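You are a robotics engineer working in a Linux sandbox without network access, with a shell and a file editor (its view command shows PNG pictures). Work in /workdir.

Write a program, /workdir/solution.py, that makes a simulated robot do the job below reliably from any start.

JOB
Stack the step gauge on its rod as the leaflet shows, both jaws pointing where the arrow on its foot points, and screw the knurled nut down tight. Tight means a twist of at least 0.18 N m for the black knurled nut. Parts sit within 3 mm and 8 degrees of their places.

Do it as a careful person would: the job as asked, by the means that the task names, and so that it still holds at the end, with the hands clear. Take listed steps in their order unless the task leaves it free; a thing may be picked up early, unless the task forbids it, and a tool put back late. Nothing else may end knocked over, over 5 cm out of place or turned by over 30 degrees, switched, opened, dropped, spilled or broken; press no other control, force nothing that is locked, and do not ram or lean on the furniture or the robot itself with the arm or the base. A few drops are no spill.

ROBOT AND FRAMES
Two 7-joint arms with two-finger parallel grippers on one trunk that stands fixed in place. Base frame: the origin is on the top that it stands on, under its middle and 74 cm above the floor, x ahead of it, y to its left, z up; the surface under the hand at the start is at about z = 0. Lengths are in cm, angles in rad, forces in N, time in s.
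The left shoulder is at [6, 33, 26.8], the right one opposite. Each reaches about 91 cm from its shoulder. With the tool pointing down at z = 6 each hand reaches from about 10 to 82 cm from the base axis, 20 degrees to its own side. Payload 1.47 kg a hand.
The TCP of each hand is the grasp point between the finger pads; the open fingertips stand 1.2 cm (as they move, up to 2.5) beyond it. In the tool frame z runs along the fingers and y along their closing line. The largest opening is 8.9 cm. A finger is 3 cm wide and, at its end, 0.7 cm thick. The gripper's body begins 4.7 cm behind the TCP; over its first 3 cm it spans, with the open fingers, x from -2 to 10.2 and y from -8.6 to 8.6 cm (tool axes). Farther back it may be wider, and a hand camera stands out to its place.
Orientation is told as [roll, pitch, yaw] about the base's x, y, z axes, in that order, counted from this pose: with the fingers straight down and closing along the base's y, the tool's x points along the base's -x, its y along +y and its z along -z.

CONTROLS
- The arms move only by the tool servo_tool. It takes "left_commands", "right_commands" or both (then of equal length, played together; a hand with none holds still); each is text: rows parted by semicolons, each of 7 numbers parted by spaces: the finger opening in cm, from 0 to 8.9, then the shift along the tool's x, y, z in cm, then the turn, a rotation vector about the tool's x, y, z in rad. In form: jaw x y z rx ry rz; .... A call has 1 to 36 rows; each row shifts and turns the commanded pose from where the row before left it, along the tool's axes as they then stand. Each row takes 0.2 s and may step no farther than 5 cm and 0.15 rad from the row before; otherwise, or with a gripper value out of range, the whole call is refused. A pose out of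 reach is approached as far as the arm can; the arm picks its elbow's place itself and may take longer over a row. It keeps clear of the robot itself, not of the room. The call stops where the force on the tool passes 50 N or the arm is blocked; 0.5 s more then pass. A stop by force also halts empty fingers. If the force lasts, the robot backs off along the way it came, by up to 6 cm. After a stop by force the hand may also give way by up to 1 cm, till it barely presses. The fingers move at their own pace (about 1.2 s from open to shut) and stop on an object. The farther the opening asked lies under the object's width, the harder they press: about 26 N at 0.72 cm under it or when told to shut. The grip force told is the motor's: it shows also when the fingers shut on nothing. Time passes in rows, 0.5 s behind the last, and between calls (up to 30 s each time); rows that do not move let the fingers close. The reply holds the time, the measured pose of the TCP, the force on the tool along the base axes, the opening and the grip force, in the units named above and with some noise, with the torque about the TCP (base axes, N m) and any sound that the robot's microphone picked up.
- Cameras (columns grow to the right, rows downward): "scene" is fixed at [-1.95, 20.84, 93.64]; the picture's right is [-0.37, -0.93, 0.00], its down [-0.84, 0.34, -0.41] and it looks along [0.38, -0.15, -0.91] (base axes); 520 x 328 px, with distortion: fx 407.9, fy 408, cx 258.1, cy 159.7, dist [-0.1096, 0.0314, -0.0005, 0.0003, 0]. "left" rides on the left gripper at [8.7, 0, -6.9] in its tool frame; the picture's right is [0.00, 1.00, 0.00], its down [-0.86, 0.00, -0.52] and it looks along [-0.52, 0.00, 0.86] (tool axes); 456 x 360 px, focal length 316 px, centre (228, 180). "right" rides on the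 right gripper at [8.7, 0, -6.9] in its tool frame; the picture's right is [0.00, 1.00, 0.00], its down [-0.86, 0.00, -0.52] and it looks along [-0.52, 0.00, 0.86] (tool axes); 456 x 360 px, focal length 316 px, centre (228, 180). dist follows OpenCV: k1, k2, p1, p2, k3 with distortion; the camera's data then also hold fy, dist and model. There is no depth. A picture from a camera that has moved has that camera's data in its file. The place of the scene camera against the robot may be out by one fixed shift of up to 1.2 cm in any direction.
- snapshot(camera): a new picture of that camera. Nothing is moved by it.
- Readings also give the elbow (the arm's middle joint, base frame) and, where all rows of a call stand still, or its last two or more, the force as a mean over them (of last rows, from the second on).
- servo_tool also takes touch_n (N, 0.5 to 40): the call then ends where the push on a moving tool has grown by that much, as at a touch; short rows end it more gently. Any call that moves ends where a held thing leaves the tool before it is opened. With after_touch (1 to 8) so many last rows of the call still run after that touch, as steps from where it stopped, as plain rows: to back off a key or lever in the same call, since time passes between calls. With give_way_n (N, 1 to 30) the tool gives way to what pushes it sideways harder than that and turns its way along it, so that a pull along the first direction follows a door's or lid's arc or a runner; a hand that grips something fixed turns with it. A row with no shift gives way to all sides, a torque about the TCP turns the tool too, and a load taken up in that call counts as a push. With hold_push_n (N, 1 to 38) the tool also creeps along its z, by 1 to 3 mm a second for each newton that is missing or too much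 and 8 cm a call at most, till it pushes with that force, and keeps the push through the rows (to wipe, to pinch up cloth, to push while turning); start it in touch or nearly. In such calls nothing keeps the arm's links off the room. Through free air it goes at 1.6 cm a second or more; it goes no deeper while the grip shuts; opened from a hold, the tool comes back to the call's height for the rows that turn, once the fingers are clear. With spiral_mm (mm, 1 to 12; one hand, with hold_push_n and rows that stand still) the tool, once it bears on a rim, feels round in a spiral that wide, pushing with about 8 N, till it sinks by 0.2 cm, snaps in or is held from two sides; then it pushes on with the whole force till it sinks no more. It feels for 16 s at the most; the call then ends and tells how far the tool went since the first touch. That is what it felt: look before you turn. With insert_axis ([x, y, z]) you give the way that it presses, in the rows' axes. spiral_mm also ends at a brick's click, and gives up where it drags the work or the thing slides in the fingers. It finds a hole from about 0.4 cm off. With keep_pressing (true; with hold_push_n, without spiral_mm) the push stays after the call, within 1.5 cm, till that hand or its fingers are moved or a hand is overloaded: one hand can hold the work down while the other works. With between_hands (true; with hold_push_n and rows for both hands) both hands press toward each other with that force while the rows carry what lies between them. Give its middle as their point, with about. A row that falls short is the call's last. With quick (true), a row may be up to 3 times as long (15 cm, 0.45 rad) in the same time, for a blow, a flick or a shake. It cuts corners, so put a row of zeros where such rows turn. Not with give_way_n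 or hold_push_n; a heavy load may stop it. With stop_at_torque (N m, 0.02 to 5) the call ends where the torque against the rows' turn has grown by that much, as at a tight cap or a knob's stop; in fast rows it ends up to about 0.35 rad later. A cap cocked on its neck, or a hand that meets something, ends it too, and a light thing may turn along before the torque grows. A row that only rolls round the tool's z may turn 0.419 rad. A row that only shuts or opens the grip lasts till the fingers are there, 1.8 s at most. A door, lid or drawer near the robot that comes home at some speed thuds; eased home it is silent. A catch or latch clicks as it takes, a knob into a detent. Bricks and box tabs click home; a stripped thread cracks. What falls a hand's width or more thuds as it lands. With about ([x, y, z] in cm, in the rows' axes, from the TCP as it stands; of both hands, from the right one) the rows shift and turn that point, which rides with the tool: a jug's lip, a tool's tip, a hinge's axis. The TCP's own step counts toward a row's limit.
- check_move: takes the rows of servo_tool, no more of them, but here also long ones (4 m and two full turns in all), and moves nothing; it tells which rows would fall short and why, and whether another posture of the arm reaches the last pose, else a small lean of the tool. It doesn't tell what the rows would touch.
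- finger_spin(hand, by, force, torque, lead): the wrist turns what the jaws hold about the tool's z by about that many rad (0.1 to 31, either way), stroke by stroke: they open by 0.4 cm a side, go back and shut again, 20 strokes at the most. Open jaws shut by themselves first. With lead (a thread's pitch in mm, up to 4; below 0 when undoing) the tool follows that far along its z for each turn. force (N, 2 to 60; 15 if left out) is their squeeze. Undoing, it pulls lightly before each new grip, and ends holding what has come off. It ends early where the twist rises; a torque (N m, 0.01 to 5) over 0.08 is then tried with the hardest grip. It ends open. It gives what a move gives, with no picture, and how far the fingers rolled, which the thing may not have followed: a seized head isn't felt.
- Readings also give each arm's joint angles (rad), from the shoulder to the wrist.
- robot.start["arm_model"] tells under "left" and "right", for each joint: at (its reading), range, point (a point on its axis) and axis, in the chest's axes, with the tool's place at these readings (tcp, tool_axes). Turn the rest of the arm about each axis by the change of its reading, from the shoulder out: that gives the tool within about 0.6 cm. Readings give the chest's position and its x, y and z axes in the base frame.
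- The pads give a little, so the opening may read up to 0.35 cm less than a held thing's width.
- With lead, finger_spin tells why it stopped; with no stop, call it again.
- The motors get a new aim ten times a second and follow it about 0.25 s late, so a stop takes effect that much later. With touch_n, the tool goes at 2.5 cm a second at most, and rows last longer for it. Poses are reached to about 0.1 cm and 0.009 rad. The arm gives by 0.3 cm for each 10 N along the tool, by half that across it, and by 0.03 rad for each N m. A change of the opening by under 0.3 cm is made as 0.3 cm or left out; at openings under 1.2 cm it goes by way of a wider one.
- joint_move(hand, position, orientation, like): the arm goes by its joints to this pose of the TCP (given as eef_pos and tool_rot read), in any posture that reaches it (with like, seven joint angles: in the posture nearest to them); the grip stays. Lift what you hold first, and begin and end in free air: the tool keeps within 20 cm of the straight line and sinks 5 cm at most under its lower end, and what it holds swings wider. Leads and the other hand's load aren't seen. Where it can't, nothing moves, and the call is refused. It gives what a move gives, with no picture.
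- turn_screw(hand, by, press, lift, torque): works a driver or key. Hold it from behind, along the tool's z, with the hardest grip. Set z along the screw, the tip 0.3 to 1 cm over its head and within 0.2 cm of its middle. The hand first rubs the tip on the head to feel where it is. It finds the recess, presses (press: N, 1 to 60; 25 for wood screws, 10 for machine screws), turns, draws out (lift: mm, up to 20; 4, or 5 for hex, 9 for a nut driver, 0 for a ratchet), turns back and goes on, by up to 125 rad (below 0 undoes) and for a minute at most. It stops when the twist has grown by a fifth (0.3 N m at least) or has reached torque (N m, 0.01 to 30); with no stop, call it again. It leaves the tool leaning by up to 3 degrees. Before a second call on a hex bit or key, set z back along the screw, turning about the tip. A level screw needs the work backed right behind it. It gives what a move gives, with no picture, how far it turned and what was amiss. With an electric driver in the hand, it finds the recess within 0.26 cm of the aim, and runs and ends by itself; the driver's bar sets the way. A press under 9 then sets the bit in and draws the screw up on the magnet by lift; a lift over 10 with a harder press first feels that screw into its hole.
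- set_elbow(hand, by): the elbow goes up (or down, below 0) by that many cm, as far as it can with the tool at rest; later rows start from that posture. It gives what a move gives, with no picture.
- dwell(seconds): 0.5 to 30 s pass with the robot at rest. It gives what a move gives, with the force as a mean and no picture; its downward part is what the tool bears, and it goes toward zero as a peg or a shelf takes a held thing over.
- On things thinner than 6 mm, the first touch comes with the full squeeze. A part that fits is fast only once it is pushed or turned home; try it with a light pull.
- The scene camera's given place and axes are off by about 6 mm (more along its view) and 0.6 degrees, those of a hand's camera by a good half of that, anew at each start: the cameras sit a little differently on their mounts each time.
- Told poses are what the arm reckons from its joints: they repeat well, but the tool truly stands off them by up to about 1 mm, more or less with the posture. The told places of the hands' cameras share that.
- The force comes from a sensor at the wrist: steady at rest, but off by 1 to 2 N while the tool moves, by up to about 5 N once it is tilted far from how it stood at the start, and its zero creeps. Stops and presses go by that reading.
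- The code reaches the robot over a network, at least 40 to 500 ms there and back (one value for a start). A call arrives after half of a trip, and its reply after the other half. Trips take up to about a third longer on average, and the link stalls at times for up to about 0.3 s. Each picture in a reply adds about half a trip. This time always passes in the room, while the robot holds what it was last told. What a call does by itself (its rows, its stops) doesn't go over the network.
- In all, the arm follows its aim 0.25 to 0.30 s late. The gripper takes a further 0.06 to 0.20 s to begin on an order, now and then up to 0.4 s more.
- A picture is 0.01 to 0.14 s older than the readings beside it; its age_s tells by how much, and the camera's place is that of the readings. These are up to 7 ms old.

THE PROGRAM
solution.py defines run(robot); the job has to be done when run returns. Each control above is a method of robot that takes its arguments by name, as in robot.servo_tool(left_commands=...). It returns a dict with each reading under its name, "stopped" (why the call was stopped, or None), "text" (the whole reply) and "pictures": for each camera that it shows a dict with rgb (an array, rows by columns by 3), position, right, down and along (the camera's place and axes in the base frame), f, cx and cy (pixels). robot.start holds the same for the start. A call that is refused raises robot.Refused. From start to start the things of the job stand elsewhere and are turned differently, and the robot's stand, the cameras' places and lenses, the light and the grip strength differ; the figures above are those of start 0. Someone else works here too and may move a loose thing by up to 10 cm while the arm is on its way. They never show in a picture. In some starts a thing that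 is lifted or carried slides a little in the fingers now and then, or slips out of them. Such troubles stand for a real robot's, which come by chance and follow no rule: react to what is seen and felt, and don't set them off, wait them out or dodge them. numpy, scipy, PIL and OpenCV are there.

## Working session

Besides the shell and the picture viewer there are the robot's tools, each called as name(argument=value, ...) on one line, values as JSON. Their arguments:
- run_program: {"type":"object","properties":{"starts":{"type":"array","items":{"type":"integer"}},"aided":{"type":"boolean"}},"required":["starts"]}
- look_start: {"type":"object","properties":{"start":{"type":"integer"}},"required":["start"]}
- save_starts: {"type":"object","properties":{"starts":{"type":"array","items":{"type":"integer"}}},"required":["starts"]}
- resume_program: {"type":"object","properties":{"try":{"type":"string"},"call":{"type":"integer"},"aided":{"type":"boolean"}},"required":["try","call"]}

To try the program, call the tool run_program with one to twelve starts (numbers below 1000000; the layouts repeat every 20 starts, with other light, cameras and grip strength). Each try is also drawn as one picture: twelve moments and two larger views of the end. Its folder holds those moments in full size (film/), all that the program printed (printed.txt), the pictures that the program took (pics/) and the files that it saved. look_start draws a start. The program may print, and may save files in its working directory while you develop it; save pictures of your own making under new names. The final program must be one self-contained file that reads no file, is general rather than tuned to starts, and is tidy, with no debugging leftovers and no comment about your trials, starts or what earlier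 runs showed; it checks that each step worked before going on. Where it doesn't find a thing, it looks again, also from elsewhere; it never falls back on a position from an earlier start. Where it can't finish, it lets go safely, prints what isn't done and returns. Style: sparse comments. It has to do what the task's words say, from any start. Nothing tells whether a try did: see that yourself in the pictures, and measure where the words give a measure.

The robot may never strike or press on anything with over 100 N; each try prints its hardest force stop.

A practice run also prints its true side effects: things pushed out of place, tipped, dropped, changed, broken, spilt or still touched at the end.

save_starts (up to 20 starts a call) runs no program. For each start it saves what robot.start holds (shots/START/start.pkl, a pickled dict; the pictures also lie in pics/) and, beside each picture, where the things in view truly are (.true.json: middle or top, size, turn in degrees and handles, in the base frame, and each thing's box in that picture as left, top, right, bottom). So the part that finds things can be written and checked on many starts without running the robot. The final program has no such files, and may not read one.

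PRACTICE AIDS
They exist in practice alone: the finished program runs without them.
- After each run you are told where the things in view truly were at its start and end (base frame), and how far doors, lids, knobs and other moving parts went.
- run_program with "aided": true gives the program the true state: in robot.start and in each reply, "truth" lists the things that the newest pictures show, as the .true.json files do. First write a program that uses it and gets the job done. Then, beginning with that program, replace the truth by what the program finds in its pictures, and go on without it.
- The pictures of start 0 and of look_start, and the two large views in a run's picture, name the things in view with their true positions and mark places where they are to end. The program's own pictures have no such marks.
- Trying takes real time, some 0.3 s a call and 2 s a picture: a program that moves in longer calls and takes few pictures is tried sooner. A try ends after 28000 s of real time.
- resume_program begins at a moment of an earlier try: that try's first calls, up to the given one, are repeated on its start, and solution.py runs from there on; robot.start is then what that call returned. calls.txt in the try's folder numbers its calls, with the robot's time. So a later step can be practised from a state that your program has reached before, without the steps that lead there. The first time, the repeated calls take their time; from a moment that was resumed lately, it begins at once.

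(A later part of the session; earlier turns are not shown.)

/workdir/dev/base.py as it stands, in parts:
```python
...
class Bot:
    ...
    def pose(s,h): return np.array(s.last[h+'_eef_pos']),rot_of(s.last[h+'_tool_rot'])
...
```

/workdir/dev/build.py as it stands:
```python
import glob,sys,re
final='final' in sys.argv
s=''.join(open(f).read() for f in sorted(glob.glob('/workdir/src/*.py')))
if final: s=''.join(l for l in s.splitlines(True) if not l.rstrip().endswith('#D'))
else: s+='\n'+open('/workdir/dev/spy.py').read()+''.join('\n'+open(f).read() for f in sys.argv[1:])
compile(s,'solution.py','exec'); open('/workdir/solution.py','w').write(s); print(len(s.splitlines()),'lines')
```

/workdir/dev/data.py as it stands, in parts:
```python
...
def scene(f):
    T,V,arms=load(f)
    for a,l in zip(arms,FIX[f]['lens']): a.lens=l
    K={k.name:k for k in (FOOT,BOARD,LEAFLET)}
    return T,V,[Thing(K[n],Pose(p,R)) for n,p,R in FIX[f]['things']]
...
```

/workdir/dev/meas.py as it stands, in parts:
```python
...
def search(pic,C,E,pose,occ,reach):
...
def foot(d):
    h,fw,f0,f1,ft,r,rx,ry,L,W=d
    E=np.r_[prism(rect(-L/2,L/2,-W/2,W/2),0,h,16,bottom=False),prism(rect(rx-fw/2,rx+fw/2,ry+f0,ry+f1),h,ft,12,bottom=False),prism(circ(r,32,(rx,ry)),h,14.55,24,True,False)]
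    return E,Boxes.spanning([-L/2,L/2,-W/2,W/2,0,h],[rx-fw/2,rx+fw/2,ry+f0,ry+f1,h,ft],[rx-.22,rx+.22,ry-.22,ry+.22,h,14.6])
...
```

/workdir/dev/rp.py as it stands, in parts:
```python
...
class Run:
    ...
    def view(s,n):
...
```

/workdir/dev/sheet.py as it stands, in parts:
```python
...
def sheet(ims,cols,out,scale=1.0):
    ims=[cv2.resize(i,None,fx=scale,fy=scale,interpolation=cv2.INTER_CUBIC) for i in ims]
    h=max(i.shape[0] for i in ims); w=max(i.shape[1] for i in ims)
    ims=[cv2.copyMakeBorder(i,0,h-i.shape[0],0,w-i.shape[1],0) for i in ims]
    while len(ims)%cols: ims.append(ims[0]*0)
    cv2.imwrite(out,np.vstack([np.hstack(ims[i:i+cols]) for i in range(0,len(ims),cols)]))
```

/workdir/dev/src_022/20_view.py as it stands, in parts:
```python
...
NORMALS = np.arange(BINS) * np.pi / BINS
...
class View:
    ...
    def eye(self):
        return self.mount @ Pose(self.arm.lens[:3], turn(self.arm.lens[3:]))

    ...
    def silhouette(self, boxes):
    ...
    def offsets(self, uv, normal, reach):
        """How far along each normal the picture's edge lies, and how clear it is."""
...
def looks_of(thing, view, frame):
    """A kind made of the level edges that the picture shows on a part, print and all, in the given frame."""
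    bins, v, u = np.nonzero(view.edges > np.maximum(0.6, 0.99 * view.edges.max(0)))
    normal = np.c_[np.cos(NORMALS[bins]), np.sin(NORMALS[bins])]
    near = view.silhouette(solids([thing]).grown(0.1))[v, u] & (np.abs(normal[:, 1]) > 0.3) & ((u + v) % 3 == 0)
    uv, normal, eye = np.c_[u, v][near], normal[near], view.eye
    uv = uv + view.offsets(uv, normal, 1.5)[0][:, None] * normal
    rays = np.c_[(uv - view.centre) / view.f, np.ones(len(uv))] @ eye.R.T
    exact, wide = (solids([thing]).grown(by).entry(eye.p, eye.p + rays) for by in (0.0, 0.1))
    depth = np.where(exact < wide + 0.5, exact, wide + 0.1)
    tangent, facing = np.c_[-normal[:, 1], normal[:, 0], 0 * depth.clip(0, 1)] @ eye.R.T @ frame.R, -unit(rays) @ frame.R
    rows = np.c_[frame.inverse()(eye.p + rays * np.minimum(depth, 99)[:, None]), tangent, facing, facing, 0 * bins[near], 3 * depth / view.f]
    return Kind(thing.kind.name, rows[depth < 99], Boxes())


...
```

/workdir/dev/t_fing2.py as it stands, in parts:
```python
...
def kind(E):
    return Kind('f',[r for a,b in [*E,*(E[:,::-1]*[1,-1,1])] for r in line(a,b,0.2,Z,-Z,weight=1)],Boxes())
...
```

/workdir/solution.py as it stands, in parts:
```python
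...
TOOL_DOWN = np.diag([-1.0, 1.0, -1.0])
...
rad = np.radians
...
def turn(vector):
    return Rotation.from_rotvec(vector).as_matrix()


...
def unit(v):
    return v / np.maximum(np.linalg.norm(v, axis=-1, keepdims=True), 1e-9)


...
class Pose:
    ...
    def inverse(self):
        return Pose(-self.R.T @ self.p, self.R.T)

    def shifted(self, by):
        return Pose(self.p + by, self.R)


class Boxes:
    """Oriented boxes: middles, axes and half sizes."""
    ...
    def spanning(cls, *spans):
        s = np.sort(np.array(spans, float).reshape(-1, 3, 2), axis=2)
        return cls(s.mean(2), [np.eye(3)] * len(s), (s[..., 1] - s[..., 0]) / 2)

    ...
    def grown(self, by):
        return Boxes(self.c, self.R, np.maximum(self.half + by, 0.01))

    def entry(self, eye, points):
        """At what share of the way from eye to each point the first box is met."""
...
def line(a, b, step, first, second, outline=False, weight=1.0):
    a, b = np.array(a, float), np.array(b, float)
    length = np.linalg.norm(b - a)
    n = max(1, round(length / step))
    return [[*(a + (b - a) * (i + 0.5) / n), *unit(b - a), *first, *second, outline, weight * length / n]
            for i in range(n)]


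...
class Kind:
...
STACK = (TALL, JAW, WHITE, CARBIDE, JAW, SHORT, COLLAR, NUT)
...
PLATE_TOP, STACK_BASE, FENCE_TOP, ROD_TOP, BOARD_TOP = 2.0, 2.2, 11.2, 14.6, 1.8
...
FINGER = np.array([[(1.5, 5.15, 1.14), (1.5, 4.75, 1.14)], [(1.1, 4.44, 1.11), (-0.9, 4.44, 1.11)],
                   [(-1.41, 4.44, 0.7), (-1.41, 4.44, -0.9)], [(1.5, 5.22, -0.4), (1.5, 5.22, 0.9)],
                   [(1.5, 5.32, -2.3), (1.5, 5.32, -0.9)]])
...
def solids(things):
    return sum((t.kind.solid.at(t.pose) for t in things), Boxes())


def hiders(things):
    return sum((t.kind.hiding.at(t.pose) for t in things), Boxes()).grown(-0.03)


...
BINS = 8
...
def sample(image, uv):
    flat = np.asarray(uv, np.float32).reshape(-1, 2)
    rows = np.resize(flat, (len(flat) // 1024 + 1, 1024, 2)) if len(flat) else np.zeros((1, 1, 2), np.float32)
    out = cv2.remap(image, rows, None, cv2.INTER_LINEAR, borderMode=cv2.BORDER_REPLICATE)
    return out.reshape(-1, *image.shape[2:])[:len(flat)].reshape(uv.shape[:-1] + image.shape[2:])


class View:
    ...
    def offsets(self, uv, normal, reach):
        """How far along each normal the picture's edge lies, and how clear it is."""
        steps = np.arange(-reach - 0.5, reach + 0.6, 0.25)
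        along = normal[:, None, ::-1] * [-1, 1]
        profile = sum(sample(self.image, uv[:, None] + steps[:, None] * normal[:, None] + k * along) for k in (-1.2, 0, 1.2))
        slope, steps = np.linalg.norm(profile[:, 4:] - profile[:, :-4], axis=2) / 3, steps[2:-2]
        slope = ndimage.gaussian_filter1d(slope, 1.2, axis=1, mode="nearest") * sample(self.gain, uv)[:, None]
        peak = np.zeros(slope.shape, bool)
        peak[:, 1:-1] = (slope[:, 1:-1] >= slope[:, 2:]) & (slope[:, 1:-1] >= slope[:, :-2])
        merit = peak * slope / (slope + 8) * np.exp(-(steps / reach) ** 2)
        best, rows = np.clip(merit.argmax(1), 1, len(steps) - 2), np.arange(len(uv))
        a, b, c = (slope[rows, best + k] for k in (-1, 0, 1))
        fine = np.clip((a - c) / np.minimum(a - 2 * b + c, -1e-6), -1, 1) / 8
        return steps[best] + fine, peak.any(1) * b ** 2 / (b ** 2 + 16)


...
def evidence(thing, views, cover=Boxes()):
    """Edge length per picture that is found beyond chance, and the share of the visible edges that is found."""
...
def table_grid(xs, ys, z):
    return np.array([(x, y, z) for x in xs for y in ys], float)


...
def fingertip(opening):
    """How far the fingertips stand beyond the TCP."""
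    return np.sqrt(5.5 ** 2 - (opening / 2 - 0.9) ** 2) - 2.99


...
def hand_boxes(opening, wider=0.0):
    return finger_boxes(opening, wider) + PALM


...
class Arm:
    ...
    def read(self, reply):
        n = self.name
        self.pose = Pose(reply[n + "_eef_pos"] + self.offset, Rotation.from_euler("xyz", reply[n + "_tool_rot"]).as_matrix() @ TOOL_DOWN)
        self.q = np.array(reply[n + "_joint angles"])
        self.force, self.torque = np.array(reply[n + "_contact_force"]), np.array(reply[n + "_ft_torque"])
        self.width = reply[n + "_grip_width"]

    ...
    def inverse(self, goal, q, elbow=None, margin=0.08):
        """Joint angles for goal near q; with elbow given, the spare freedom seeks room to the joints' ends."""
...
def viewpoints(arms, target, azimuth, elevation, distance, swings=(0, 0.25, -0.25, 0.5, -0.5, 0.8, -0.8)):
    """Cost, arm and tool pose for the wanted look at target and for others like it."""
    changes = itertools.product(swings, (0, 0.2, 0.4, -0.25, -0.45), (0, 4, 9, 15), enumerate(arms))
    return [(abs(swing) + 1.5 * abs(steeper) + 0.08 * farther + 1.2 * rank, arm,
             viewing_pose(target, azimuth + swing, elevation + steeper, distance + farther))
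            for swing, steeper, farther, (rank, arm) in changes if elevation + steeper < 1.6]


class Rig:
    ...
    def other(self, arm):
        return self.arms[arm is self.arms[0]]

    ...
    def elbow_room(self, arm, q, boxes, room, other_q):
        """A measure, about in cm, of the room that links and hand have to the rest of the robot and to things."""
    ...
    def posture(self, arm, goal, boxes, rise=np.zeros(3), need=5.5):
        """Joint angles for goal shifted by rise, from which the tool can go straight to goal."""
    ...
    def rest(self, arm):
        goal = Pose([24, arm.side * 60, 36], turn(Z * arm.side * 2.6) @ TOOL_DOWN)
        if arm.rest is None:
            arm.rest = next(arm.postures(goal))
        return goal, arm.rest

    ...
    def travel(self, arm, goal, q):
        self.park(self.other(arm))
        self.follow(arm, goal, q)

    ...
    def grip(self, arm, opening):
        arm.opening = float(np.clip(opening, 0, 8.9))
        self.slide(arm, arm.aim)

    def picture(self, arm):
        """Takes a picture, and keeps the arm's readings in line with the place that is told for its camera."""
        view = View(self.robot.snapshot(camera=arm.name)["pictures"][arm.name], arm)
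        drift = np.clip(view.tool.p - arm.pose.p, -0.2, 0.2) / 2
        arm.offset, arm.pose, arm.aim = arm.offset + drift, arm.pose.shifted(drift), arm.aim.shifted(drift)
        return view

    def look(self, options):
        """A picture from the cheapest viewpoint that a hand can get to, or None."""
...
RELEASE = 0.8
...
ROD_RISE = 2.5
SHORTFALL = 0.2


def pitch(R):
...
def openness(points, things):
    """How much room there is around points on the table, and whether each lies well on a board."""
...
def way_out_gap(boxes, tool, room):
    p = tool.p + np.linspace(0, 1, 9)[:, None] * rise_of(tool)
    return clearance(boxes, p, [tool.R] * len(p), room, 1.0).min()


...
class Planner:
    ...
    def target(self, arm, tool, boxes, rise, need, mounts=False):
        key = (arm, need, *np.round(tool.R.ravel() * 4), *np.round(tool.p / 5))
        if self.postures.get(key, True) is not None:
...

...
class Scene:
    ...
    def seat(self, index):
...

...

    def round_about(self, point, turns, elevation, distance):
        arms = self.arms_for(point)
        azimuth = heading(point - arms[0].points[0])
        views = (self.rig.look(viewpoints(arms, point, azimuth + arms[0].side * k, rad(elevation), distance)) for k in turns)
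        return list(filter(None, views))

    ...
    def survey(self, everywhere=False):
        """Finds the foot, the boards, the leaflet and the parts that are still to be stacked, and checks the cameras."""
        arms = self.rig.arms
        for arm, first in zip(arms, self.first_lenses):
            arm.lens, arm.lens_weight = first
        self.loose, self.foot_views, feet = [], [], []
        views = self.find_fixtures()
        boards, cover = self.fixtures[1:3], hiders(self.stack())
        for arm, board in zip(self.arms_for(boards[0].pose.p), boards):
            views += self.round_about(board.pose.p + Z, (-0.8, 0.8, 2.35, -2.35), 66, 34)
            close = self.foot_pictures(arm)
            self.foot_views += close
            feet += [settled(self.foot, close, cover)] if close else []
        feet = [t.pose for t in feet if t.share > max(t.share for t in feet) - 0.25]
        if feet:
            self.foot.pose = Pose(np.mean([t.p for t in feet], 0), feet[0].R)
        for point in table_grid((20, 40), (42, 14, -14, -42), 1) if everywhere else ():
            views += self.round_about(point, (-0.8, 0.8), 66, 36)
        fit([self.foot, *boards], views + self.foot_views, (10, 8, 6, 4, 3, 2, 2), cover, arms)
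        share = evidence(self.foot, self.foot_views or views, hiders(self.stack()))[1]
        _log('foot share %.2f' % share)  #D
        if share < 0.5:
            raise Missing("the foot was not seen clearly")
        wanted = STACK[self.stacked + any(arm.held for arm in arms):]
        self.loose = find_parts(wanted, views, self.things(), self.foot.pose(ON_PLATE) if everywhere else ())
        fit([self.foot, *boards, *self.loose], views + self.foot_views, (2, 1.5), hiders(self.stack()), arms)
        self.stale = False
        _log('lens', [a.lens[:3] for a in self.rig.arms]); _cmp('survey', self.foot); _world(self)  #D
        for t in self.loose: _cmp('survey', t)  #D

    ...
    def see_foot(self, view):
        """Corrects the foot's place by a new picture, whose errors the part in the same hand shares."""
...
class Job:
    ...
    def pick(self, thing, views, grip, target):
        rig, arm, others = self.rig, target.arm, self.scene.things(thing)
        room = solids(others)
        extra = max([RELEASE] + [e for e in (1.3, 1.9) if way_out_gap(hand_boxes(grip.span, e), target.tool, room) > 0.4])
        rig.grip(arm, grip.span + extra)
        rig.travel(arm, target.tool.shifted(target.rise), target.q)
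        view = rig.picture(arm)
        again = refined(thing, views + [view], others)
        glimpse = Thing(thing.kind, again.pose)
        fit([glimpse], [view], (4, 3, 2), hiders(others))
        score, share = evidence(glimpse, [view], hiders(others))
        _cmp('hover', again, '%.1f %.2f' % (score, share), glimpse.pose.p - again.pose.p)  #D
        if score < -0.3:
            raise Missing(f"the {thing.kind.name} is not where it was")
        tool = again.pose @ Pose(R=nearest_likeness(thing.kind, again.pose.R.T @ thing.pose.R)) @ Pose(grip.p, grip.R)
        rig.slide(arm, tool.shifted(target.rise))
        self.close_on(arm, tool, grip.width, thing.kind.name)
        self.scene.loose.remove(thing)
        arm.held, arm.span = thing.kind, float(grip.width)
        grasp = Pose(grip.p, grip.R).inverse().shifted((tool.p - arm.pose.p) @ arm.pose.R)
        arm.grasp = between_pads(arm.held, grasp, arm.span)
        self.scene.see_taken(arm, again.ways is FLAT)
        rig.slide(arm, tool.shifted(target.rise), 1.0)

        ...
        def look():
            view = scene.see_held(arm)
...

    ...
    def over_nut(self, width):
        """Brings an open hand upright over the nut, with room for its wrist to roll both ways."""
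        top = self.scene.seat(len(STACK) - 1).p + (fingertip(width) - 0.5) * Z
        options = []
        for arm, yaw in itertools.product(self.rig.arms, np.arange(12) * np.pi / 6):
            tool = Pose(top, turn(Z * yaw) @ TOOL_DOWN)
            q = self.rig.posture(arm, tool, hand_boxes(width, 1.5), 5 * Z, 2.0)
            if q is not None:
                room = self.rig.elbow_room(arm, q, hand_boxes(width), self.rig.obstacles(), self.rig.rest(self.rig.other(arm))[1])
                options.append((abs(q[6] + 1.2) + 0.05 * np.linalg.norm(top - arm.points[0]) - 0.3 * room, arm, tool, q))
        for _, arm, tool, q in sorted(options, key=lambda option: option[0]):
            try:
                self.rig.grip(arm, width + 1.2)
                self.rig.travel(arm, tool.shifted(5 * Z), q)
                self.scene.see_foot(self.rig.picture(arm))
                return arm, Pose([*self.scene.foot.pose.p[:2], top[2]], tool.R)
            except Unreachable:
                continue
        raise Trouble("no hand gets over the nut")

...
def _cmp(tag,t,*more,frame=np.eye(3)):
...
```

```bash
cd /workdir; export OMP_NUM_THREADS=1 OPENBLAS_NUM_THREADS=1; cp -r src dev/src_029; python3 - <<'E'
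def sub(f,a,b):
    s=open(f).read(); assert s.count(a)==1,(f,a); open(f,'w').write(s.replace(a,b))
f='src/20_view.py'
s=open(f).read(); a=s.index('    normal = np.c_[np.cos(NORMALS[bins])'); b=s.index('    return Kind(thing.kind.name, rows[depth < 99]')
s=s[:a]+'''    normal, body, eye = np.c_[np.cos(NORMALS[bins]), np.sin(NORMALS[bins])], solids([thing]), view.eye
    keep = view.silhouette(body.grown(0.1))[v, u] & (np.abs(normal[:, 1]) > 0.3) & ((u + v) % 3 == 0)
    uv, normal = np.c_[u, v][keep], normal[keep]
    uv = uv + view.offsets(uv, normal, 1.5)[0][:, None] * normal
    rays = np.c_[(uv - view.centre) / view.f, np.ones(len(uv))] @ eye.R.T
    exact, wide = (body.grown(by).entry(eye.p, eye.p + rays) for by in (0.0, 0.1))
    depth, zero = np.minimum(np.where(exact < wide + 0.5, exact, wide + 0.1), 99), np.zeros(len(uv))
    points = frame.inverse()(eye.p + rays * depth[:, None])
    tangent, facing = np.c_[-normal[:, 1], normal[:, 0], zero] @ eye.R.T @ frame.R, -unit(rays) @ frame.R
    rows = np.c_[points, tangent, facing, facing, zero, 3 * depth / view.f]
'''+s[b:]
open(f,'w').write(s)
E
python3 dev/build.py final; awk 'length>120{print FILENAME":"FNR": "length": "$0}' solution.py; python3 -m pyflakes solution.py 2>&1 | head; python3 - <<'E'
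import ast,collections,re
s=open('/workdir/solution.py').read(); t=ast.parse(s)
names=collections.Counter(re.findall(r'[A-Za-z_]\w*',s))
print('once:',[n for n,c in names.items() if c==1 and (re.search(r'(def|class) %s\b'%n,s) or re.search(r'^[A-Z_, ]*\b%s\b[A-Z_, ]* ='%n,s,re.M) or re.search(r'import.*\b%s\b'%n,s) or re.search(r'self\.%s\b'%n,s))])
for f in ast.walk(t):
    if isinstance(f,ast.FunctionDef):
        st={n.id for n in ast.walk(f) if isinstance(n,ast.Name) and isinstance(n.ctx,ast.Store)}|{a.arg for a in f.args.args}
        ld={n.id for n in ast.walk(f) if isinstance(n,ast.Name) and isinstance(n.ctx,ast.Load)}
        u=st-ld-{'_','self'}
        if u: print(f.name,u)
E
grep -n "#" solution.py
```

```text
1920 lines
solution.py:247: 125:     return Kind("leaflet", edges, sheet.grown(0.5) + Boxes.spanning([-21, 21, 1, 20, 0, 1], [-21, 21, 10, 20, 0, 20]), sheet)
solution.py:256: 125:                     [row for a, b in (*FINGER, *(FINGER[:, ::-1] * [1, -1, 1])) for row in line(a, b, 0.2, Z, -Z, weight=2)],
solution.py:404: 125:         profile = sum(sample(self.image, uv[:, None] + steps[:, None] * normal[:, None] + k * along) for k in (-1.2, 0, 1.2))
solution.py:439: 123:     prior = block_diag(*[np.diag(np.abs(t.ways).T @ [2, 2, 2, 5, 5, 5]) for t in things], *[a.lens_weight for a in lenses])
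solution.py:496: 127:         strength = np.max([view.strength(uv + k * normal, normal) * (1 - 0.15 * abs(k)) for k in (-1.4, -0.7, 0, 0.7, 1.4)], 0)
solution.py:625: 122:         template = sparse.csr_matrix((length[seen], ((bins * side + v) * side + u)[seen], np.r_[0, seen.sum(1).cumsum()]),
solution.py:817: 137:         self.pose = Pose(reply[n + "_eef_pos"] + self.offset, Rotation.from_euler("xyz", reply[n + "_tool_rot"]).as_matrix() @ TOOL_DOWN)
solution.py:1187: 123:     sideways, heights = np.array(list(itertools.product(np.arange(-3.3, 3.31, step), (0.2, 0.4, 0.7, 1, 1.4, 1.8, 2.3)))).T
solution.py:1270: 123:     merit = np.minimum(free, 8) - 0.05 * np.linalg.norm(grid - near, axis=1) - 0.3 * np.abs(reach - np.clip(reach, 38, 50))
solution.py:1283: 127:     merit = np.minimum(openness(ends, others)[0], 9) - 0.15 * np.linalg.norm(shifts, axis=1) + 0.6 * np.minimum(ends[:, 0], 22)
solution.py:1331: 124:         hands = [(0.7 * rank + extra, arm, need) for rank, arm in enumerate(arms) for extra, need in ((0, 5.5), (2.5, 2.0))]
solution.py:1338: 126:             return self.target(arm, tool, boxes, Z * (ROD_TOP + ROD_RISE + self.part.height / 2 - self.seat.p[2]), need, True)
solution.py:1341: 125:         yaws = heading(near.R[:, 1]) - np.pi / 2 + self.spin + rad([0, 30, -30, 60, -60, 90, -90, 120, -120, 150, -150, 180])
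solution.py:1350: 125:         for step, askew, spared in ((0.3, False, 0), (0.1, False, 0), (0.1, True, 0), (0.1, False, 0.35), (0.1, True, 0.35)):
solution.py:1449: 125:         views = (self.rig.look(viewpoints(arms, point, azimuth + arms[0].side * k, rad(elevation), distance)) for k in turns)
solution.py:1454: 123:         return list(filter(None, (self.rig.look(viewpoints([arm], point, azimuth + k, rad(52), 24)) for k in (-0.8, 0.8))))
solution.py:1473: 121:         """Finds the foot, the boards, the leaflet and the parts that are still to be stacked, and checks the cameras."""
solution.py:1520: 130:             options = [(cost + 4 * max(0.0, 0.7 - angle), *rest) for (cost, *rest), angle in zip(options, angles) if angle > 0.35]
solution.py:1585: 123:         if now.share < 0.55 or np.linalg.norm(now.pose(np.eye(3) * 3) - self.foot.pose(np.eye(3) * 3), axis=1).max() > 0.7:
solution.py:1627: 122:         extra = max([RELEASE] + [e for e in (1.3, 1.9) if way_out_gap(hand_boxes(grip.span, e), target.tool, room) > 0.4])
solution.py:1786: 130:                 room = self.rig.elbow_room(arm, q, hand_boxes(width), self.rig.obstacles(), self.rig.rest(self.rig.other(arm))[1])
solution.py:1787: 121:                 options.append((abs(q[6] + 1.2) + 0.05 * np.linalg.norm(top - arm.points[0]) - 0.3 * room, arm, tool, q))
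solution.py:1851: 124:     """Feels the held part down the rod. Heights count from where it should stop; tool_at gives the tool's pose for them."""
python3.13: No module named pyflakes
once: ['numpy', '__matmul__', '__call__', '__add__', '__getitem__', 'run']
pick {'share'}
132:# Shapes. An edge row holds: point, tangent, the normals of both faces, outline-only flag, length it stands for.
223:# The foot's origin lies under the rod, its fence stands toward +y and its arrow points along -x.
284:# Pictures
501:# Finding things
748:# The robot
1121:# Choosing grips. A grip is the pose of the tool in the part's frame.
1389:# The job
1395:TORQUES = 7 * [0.27] + 7 * [0.22]  # a weak grip may slip short of the first
```

```bash
cd /workdir; export OMP_NUM_THREADS=1 OPENBLAS_NUM_THREADS=1; python3 - <<'E'
import glob
def sub(a,b):
    hit=[f for f in glob.glob('src/*.py') if a in open(f).read()]; assert len(hit)==1,a
    s=open(hit[0]).read(); assert s.count(a)==1,a; open(hit[0],'w').write(s.replace(a,b))
sub('''    return Kind("leaflet", edges, sheet.grown(0.5) + Boxes.spanning([-21, 21, 1, 20, 0, 1], [-21, 21, 10, 20, 0, 20]), sheet)''',
'''    stand = Boxes.spanning([-21, 21, 1, 20, 0, 1], [-21, 21, 10, 20, 0, 20])
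    return Kind("leaflet", edges, sheet.grown(0.5) + stand, sheet)''')
sub('''                    [row for a, b in (*FINGER, *(FINGER[:, ::-1] * [1, -1, 1])) for row in line(a, b, 0.2, Z, -Z, weight=2)],
''','''                    [row for a, b in (*FINGER, *(FINGER[:, ::-1] * [1, -1, 1]))
                     for row in line(a, b, 0.2, Z, -Z, weight=2)],
''')
sub('''        along = normal[:, None, ::-1] * [-1, 1]
        profile = sum(sample(self.image, uv[:, None] + steps[:, None] * normal[:, None] + k * along) for k in (-1.2, 0, 1.2))''',
'''        across, along = uv[:, None] + steps[:, None] * normal[:, None], normal[:, None, ::-1] * [-1, 1]
        profile = sum(sample(self.image, across + k * along) for k in (-1.2, 0, 1.2))''')
sub('''for t in things], *[a.lens_weight for a in lenses])''','''for t in things],
                       *[arm.lens_weight for arm in lenses])''')
sub('''(1 - 0.15 * abs(k)) for k in (-1.4, -0.7, 0, 0.7, 1.4)], 0)''','''(1 - 0.15 * abs(k))
                           for k in (-1.4, -0.7, 0, 0.7, 1.4)], 0)''')
sub('''        template = sparse.csr_matrix((length[seen], ((bins * side + v) * side + u)[seen], np.r_[0, seen.sum(1).cumsum()]),
                                     (len(rotations), BINS * side * side))''',
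'''        cells, starts = ((bins * side + v) * side + u)[seen], np.r_[0, seen.sum(1).cumsum()]
        template = sparse.csr_matrix((length[seen], cells, starts), (len(rotations), BINS * side * side))''')
sub('''        self.pose = Pose(reply[n + "_eef_pos"] + self.offset, Rotation.from_euler("xyz", reply[n + "_tool_rot"]).as_matrix() @ TOOL_DOWN)''',
'''        turned = Rotation.from_euler("xyz", reply[n + "_tool_rot"]).as_matrix()
        self.pose = Pose(reply[n + "_eef_pos"] + self.offset, turned @ TOOL_DOWN)''')
sub('''    sideways, heights = np.array(list(itertools.product(np.arange(-3.3, 3.31, step), (0.2, 0.4, 0.7, 1, 1.4, 1.8, 2.3)))).T''',
'''    sideways, heights, _ = table_grid(np.arange(-3.3, 3.31, step), (0.2, 0.4, 0.7, 1, 1.4, 1.8, 2.3), 0).T''')
sub('''    merit = np.minimum(free, 8) - 0.05 * np.linalg.norm(grid - near, axis=1) - 0.3 * np.abs(reach - np.clip(reach, 38, 50))''',
'''    merit = np.minimum(free, 8) - 0.05 * np.linalg.norm(grid - near, axis=1)
    merit -= 0.3 * np.abs(reach - np.clip(reach, 38, 50))''')
sub('''    merit = np.minimum(openness(ends, others)[0], 9) - 0.15 * np.linalg.norm(shifts, axis=1) + 0.6 * np.minimum(ends[:, 0], 22)''',
'''    merit = np.minimum(openness(ends, others)[0], 9) - 0.15 * np.linalg.norm(shifts, axis=1)
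    merit += 0.6 * np.minimum(ends[:, 0], 22)''')
sub('''for rank, arm in enumerate(arms) for extra, need in ((0, 5.5), (2.5, 2.0))]''','''for rank, arm in enumerate(arms)
                 for extra, need in ((0, 5.5), (2.5, 2.0))]''')
sub('''            return self.target(arm, tool, boxes, Z * (ROD_TOP + ROD_RISE + self.part.height / 2 - self.seat.p[2]), need, True)''',
'''            rise = Z * (ROD_TOP + ROD_RISE + self.part.height / 2 - self.seat.p[2])
            return self.target(arm, tool, boxes, rise, need, True)''')
sub('''+ rad([0, 30, -30, 60, -60, 90, -90, 120, -120, 150, -150, 180])''','''+ rad(sorted(range(180, -180, -30), key=abs))''')
sub('''        for step, askew, spared in ((0.3, False, 0), (0.1, False, 0), (0.1, True, 0), (0.1, False, 0.35), (0.1, True, 0.35)):''',
'''        for step, askew, spared in GRIP_SEARCHES:''')
sub('''SHORTFALL = 0.2
''','''SHORTFALL = 0.2
GRIP_SEARCHES = ((0.3, False, 0), (0.1, False, 0), (0.1, True, 0), (0.1, False, 0.35), (0.1, True, 0.35))
''')
sub('''        views = (self.rig.look(viewpoints(arms, point, azimuth + arms[0].side * k, rad(elevation), distance)) for k in turns)
        return list(filter(None, views))
''','''        return self.pictures(arms, point, azimuth + arms[0].side * np.array(turns), 66, distance)
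''')
sub('''    def round_about(self, point, turns, elevation, distance):''','''    def pictures(self, arms, point, azimuths, elevation, distance):
        views = (self.rig.look(viewpoints(arms, point, azimuth, rad(elevation), distance)) for azimuth in azimuths)
        return list(filter(None, views))

    def round_about(self, point, turns, distance):''')
sub('''(-0.8, 0.8, 2.35, -2.35), 66, 34)''','''(-0.8, 0.8, 2.35, -2.35), 34)''')
sub('''(-0.8, 0.8), 66, 36)''','''(-0.8, 0.8), 36)''')
sub('''        return list(filter(None, (self.rig.look(viewpoints([arm], point, azimuth + k, rad(52), 24)) for k in (-0.8, 0.8))))''',
'''        return self.pictures([arm], point, (azimuth - 0.8, azimuth + 0.8), 52, 24)''')
sub('''Finds the foot, the boards, the leaflet and the parts that are still to be stacked, and checks the cameras.''','''Finds the foot, the boards, the leaflet and the parts still to be stacked, and checks the cameras.''')
sub('''            options = [(cost + 4 * max(0.0, 0.7 - angle), *rest) for (cost, *rest), angle in zip(options, angles) if angle > 0.35]''',
'''            options = [(cost + 4 * max(0.0, 0.7 - angle), *rest)
                       for (cost, *rest), angle in zip(options, angles) if angle > 0.35]''')
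sub('''        if now.share < 0.55 or np.linalg.norm(now.pose(np.eye(3) * 3) - self.foot.pose(np.eye(3) * 3), axis=1).max() > 0.7:''',
'''        moved = np.linalg.norm(now.pose(np.eye(3) * 3) - self.foot.pose(np.eye(3) * 3), axis=1).max()
        if now.share < 0.55 or moved > 0.7:''')
sub('''        extra = max([RELEASE] + [e for e in (1.3, 1.9) if way_out_gap(hand_boxes(grip.span, e), target.tool, room) > 0.4])
        rig.grip(arm, grip.span + extra)''','''        wider = [by for by in (1.3, 1.9) if way_out_gap(hand_boxes(grip.span, by), target.tool, room) > 0.4]
        rig.grip(arm, grip.span + max(wider, default=RELEASE))''')
sub('''        score, share = evidence(glimpse, [view], hiders(others))
        _cmp('hover', again, '%.1f %.2f' % (score, share), glimpse.pose.p - again.pose.p)  #D
        if score < -0.3:''','''        _cmp('hover', again, '%.1f %.2f' % evidence(glimpse, [view], hiders(others)), glimpse.pose.p - again.pose.p)  #D
        if evidence(glimpse, [view], hiders(others))[0] < -0.3:''')
sub('''        top = self.scene.seat(len(STACK) - 1).p + (fingertip(width) - 0.5) * Z
        options = []
        for arm, yaw in itertools.product(self.rig.arms, np.arange(12) * np.pi / 6):
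            tool = Pose(top, turn(Z * yaw) @ TOOL_DOWN)
            q = self.rig.posture(arm, tool, hand_boxes(width, 1.5), 5 * Z, 2.0)
            if q is not None:
                room = self.rig.elbow_room(arm, q, hand_boxes(width), self.rig.obstacles(), self.rig.rest(self.rig.other(arm))[1])
                options.append((abs(q[6] + 1.2) + 0.05 * np.linalg.norm(top - arm.points[0]) - 0.3 * room, arm, tool, q))
        for _, arm, tool, q in sorted(options, key=lambda option: option[0]):
            try:
                self.rig.grip(arm, width + 1.2)
                self.rig.travel(arm, tool.shifted(5 * Z), q)
                self.scene.see_foot(self.rig.picture(arm))
                return arm, Pose([*self.scene.foot.pose.p[:2], top[2]], tool.R)
            except Unreachable:
                continue
''','''        rig, options = self.rig, []
        top = self.scene.seat(len(STACK) - 1).p + (fingertip(width) - 0.5) * Z
        for arm, yaw in itertools.product(rig.arms, np.arange(12) * np.pi / 6):
            tool = Pose(top, turn(Z * yaw) @ TOOL_DOWN)
            q = rig.posture(arm, tool, hand_boxes(width, 1.5), 5 * Z, 2.0)
            if q is not None:
                room = rig.elbow_room(arm, q, hand_boxes(width), rig.obstacles(), rig.rest(rig.other(arm))[1])
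                cost = abs(q[6] + 1.2) + 0.05 * np.linalg.norm(top - arm.points[0]) - 0.3 * room
                options.append((cost, arm, tool, q))
        for _, arm, tool, q in sorted(options, key=lambda option: option[0]):
            with contextlib.suppress(Unreachable):
                rig.grip(arm, width + 1.2)
                rig.travel(arm, tool.shifted(5 * Z), q)
                self.scene.see_foot(rig.picture(arm))
                return arm, Pose([*self.scene.foot.pose.p[:2], top[2]], tool.R)
''')
sub('''Feels the held part down the rod. Heights count from where it should stop; tool_at gives the tool's pose for them.''',
'''Feels the held part down the rod. Heights count from where it should stop; tool_at gives the pose for each.''')
print(sorted(range(180, -180, -30), key=abs))
E
python3 dev/build.py final; awk 'length>120{print FILENAME":"FNR": "length": "$0}' solution.py; grep -n "table_grid" -c solution.py; sed -n '/^    def leave/,/^class Probe/p;/^def run/,$p' solution.py
```

```text
[0, 30, -30, 60, -60, 90, -90, 120, -120, 150, -150, 180]
1933 lines
10
    def leave(self):
        """Sets down what a hand still holds and takes both hands away."""
        self.back_off()
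        for arm in sorted(self.rig.arms, key=lambda arm: not arm.held):
            with contextlib.suppress(Trouble):
                if arm.held:
                    self.lay(arm, self.carry(arm, [], False).tool)
            with contextlib.suppress(Trouble):
                if arm.held:
                    self.lay(arm, arm.aim)
            with contextlib.suppress(Trouble):
                self.rig.park(arm)


class Probe:
def run(robot):
    job = Job(robot)
    try:
        for arm in job.rig.arms:
            job.rig.slide(arm, Pose([34, arm.pose.p[1], 38], arm.pose.R), 3)
        for part in STACK:
            job.add(part)
        job.tighten()
        job.check()
    except (Trouble, robot.Refused) as trouble:
        left = [part.name for part in STACK[job.scene.stacked:]]
        print("Not done:", trouble, *(["- still to be stacked:", ", ".join(left)] if left else []))
    job.leave()
```

```bash
cd /workdir; grep -l crack runs/0[12]*/log.txt; grep -c -i "thud" runs/029*/log.txt; grep -h -o "'sound[^}]*" runs/029*/log.txt runs/022*/log.txt | sort | uniq -c; grep -h "^fixtures" runs/029*/log.txt runs/022*/log.txt runs/018*/log.txt | tr -d '[],' | awk 'BEGIN{a=b=c=99}{if($2<a)a=$2; if($3<b)b=$3; if($4<c)c=$4; if($5<c)c=$5}END{print a,b,c}'; python3 dev/build.py
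```

```text
runs/029_start240/log.txt:0
runs/029_start300/log.txt:0
runs/029_start301/log.txt:0
runs/029_start302/log.txt:1
runs/029_start303/log.txt:0
runs/029_start304/log.txt:0
runs/029_start305/log.txt:0
runs/029_start306/log.txt:0
runs/029_start307/log.txt:0
runs/029_start308/log.txt:0
runs/029_start309/log.txt:0
runs/029_start310/log.txt:0
21.4 43.8 1.3
2015 lines
```

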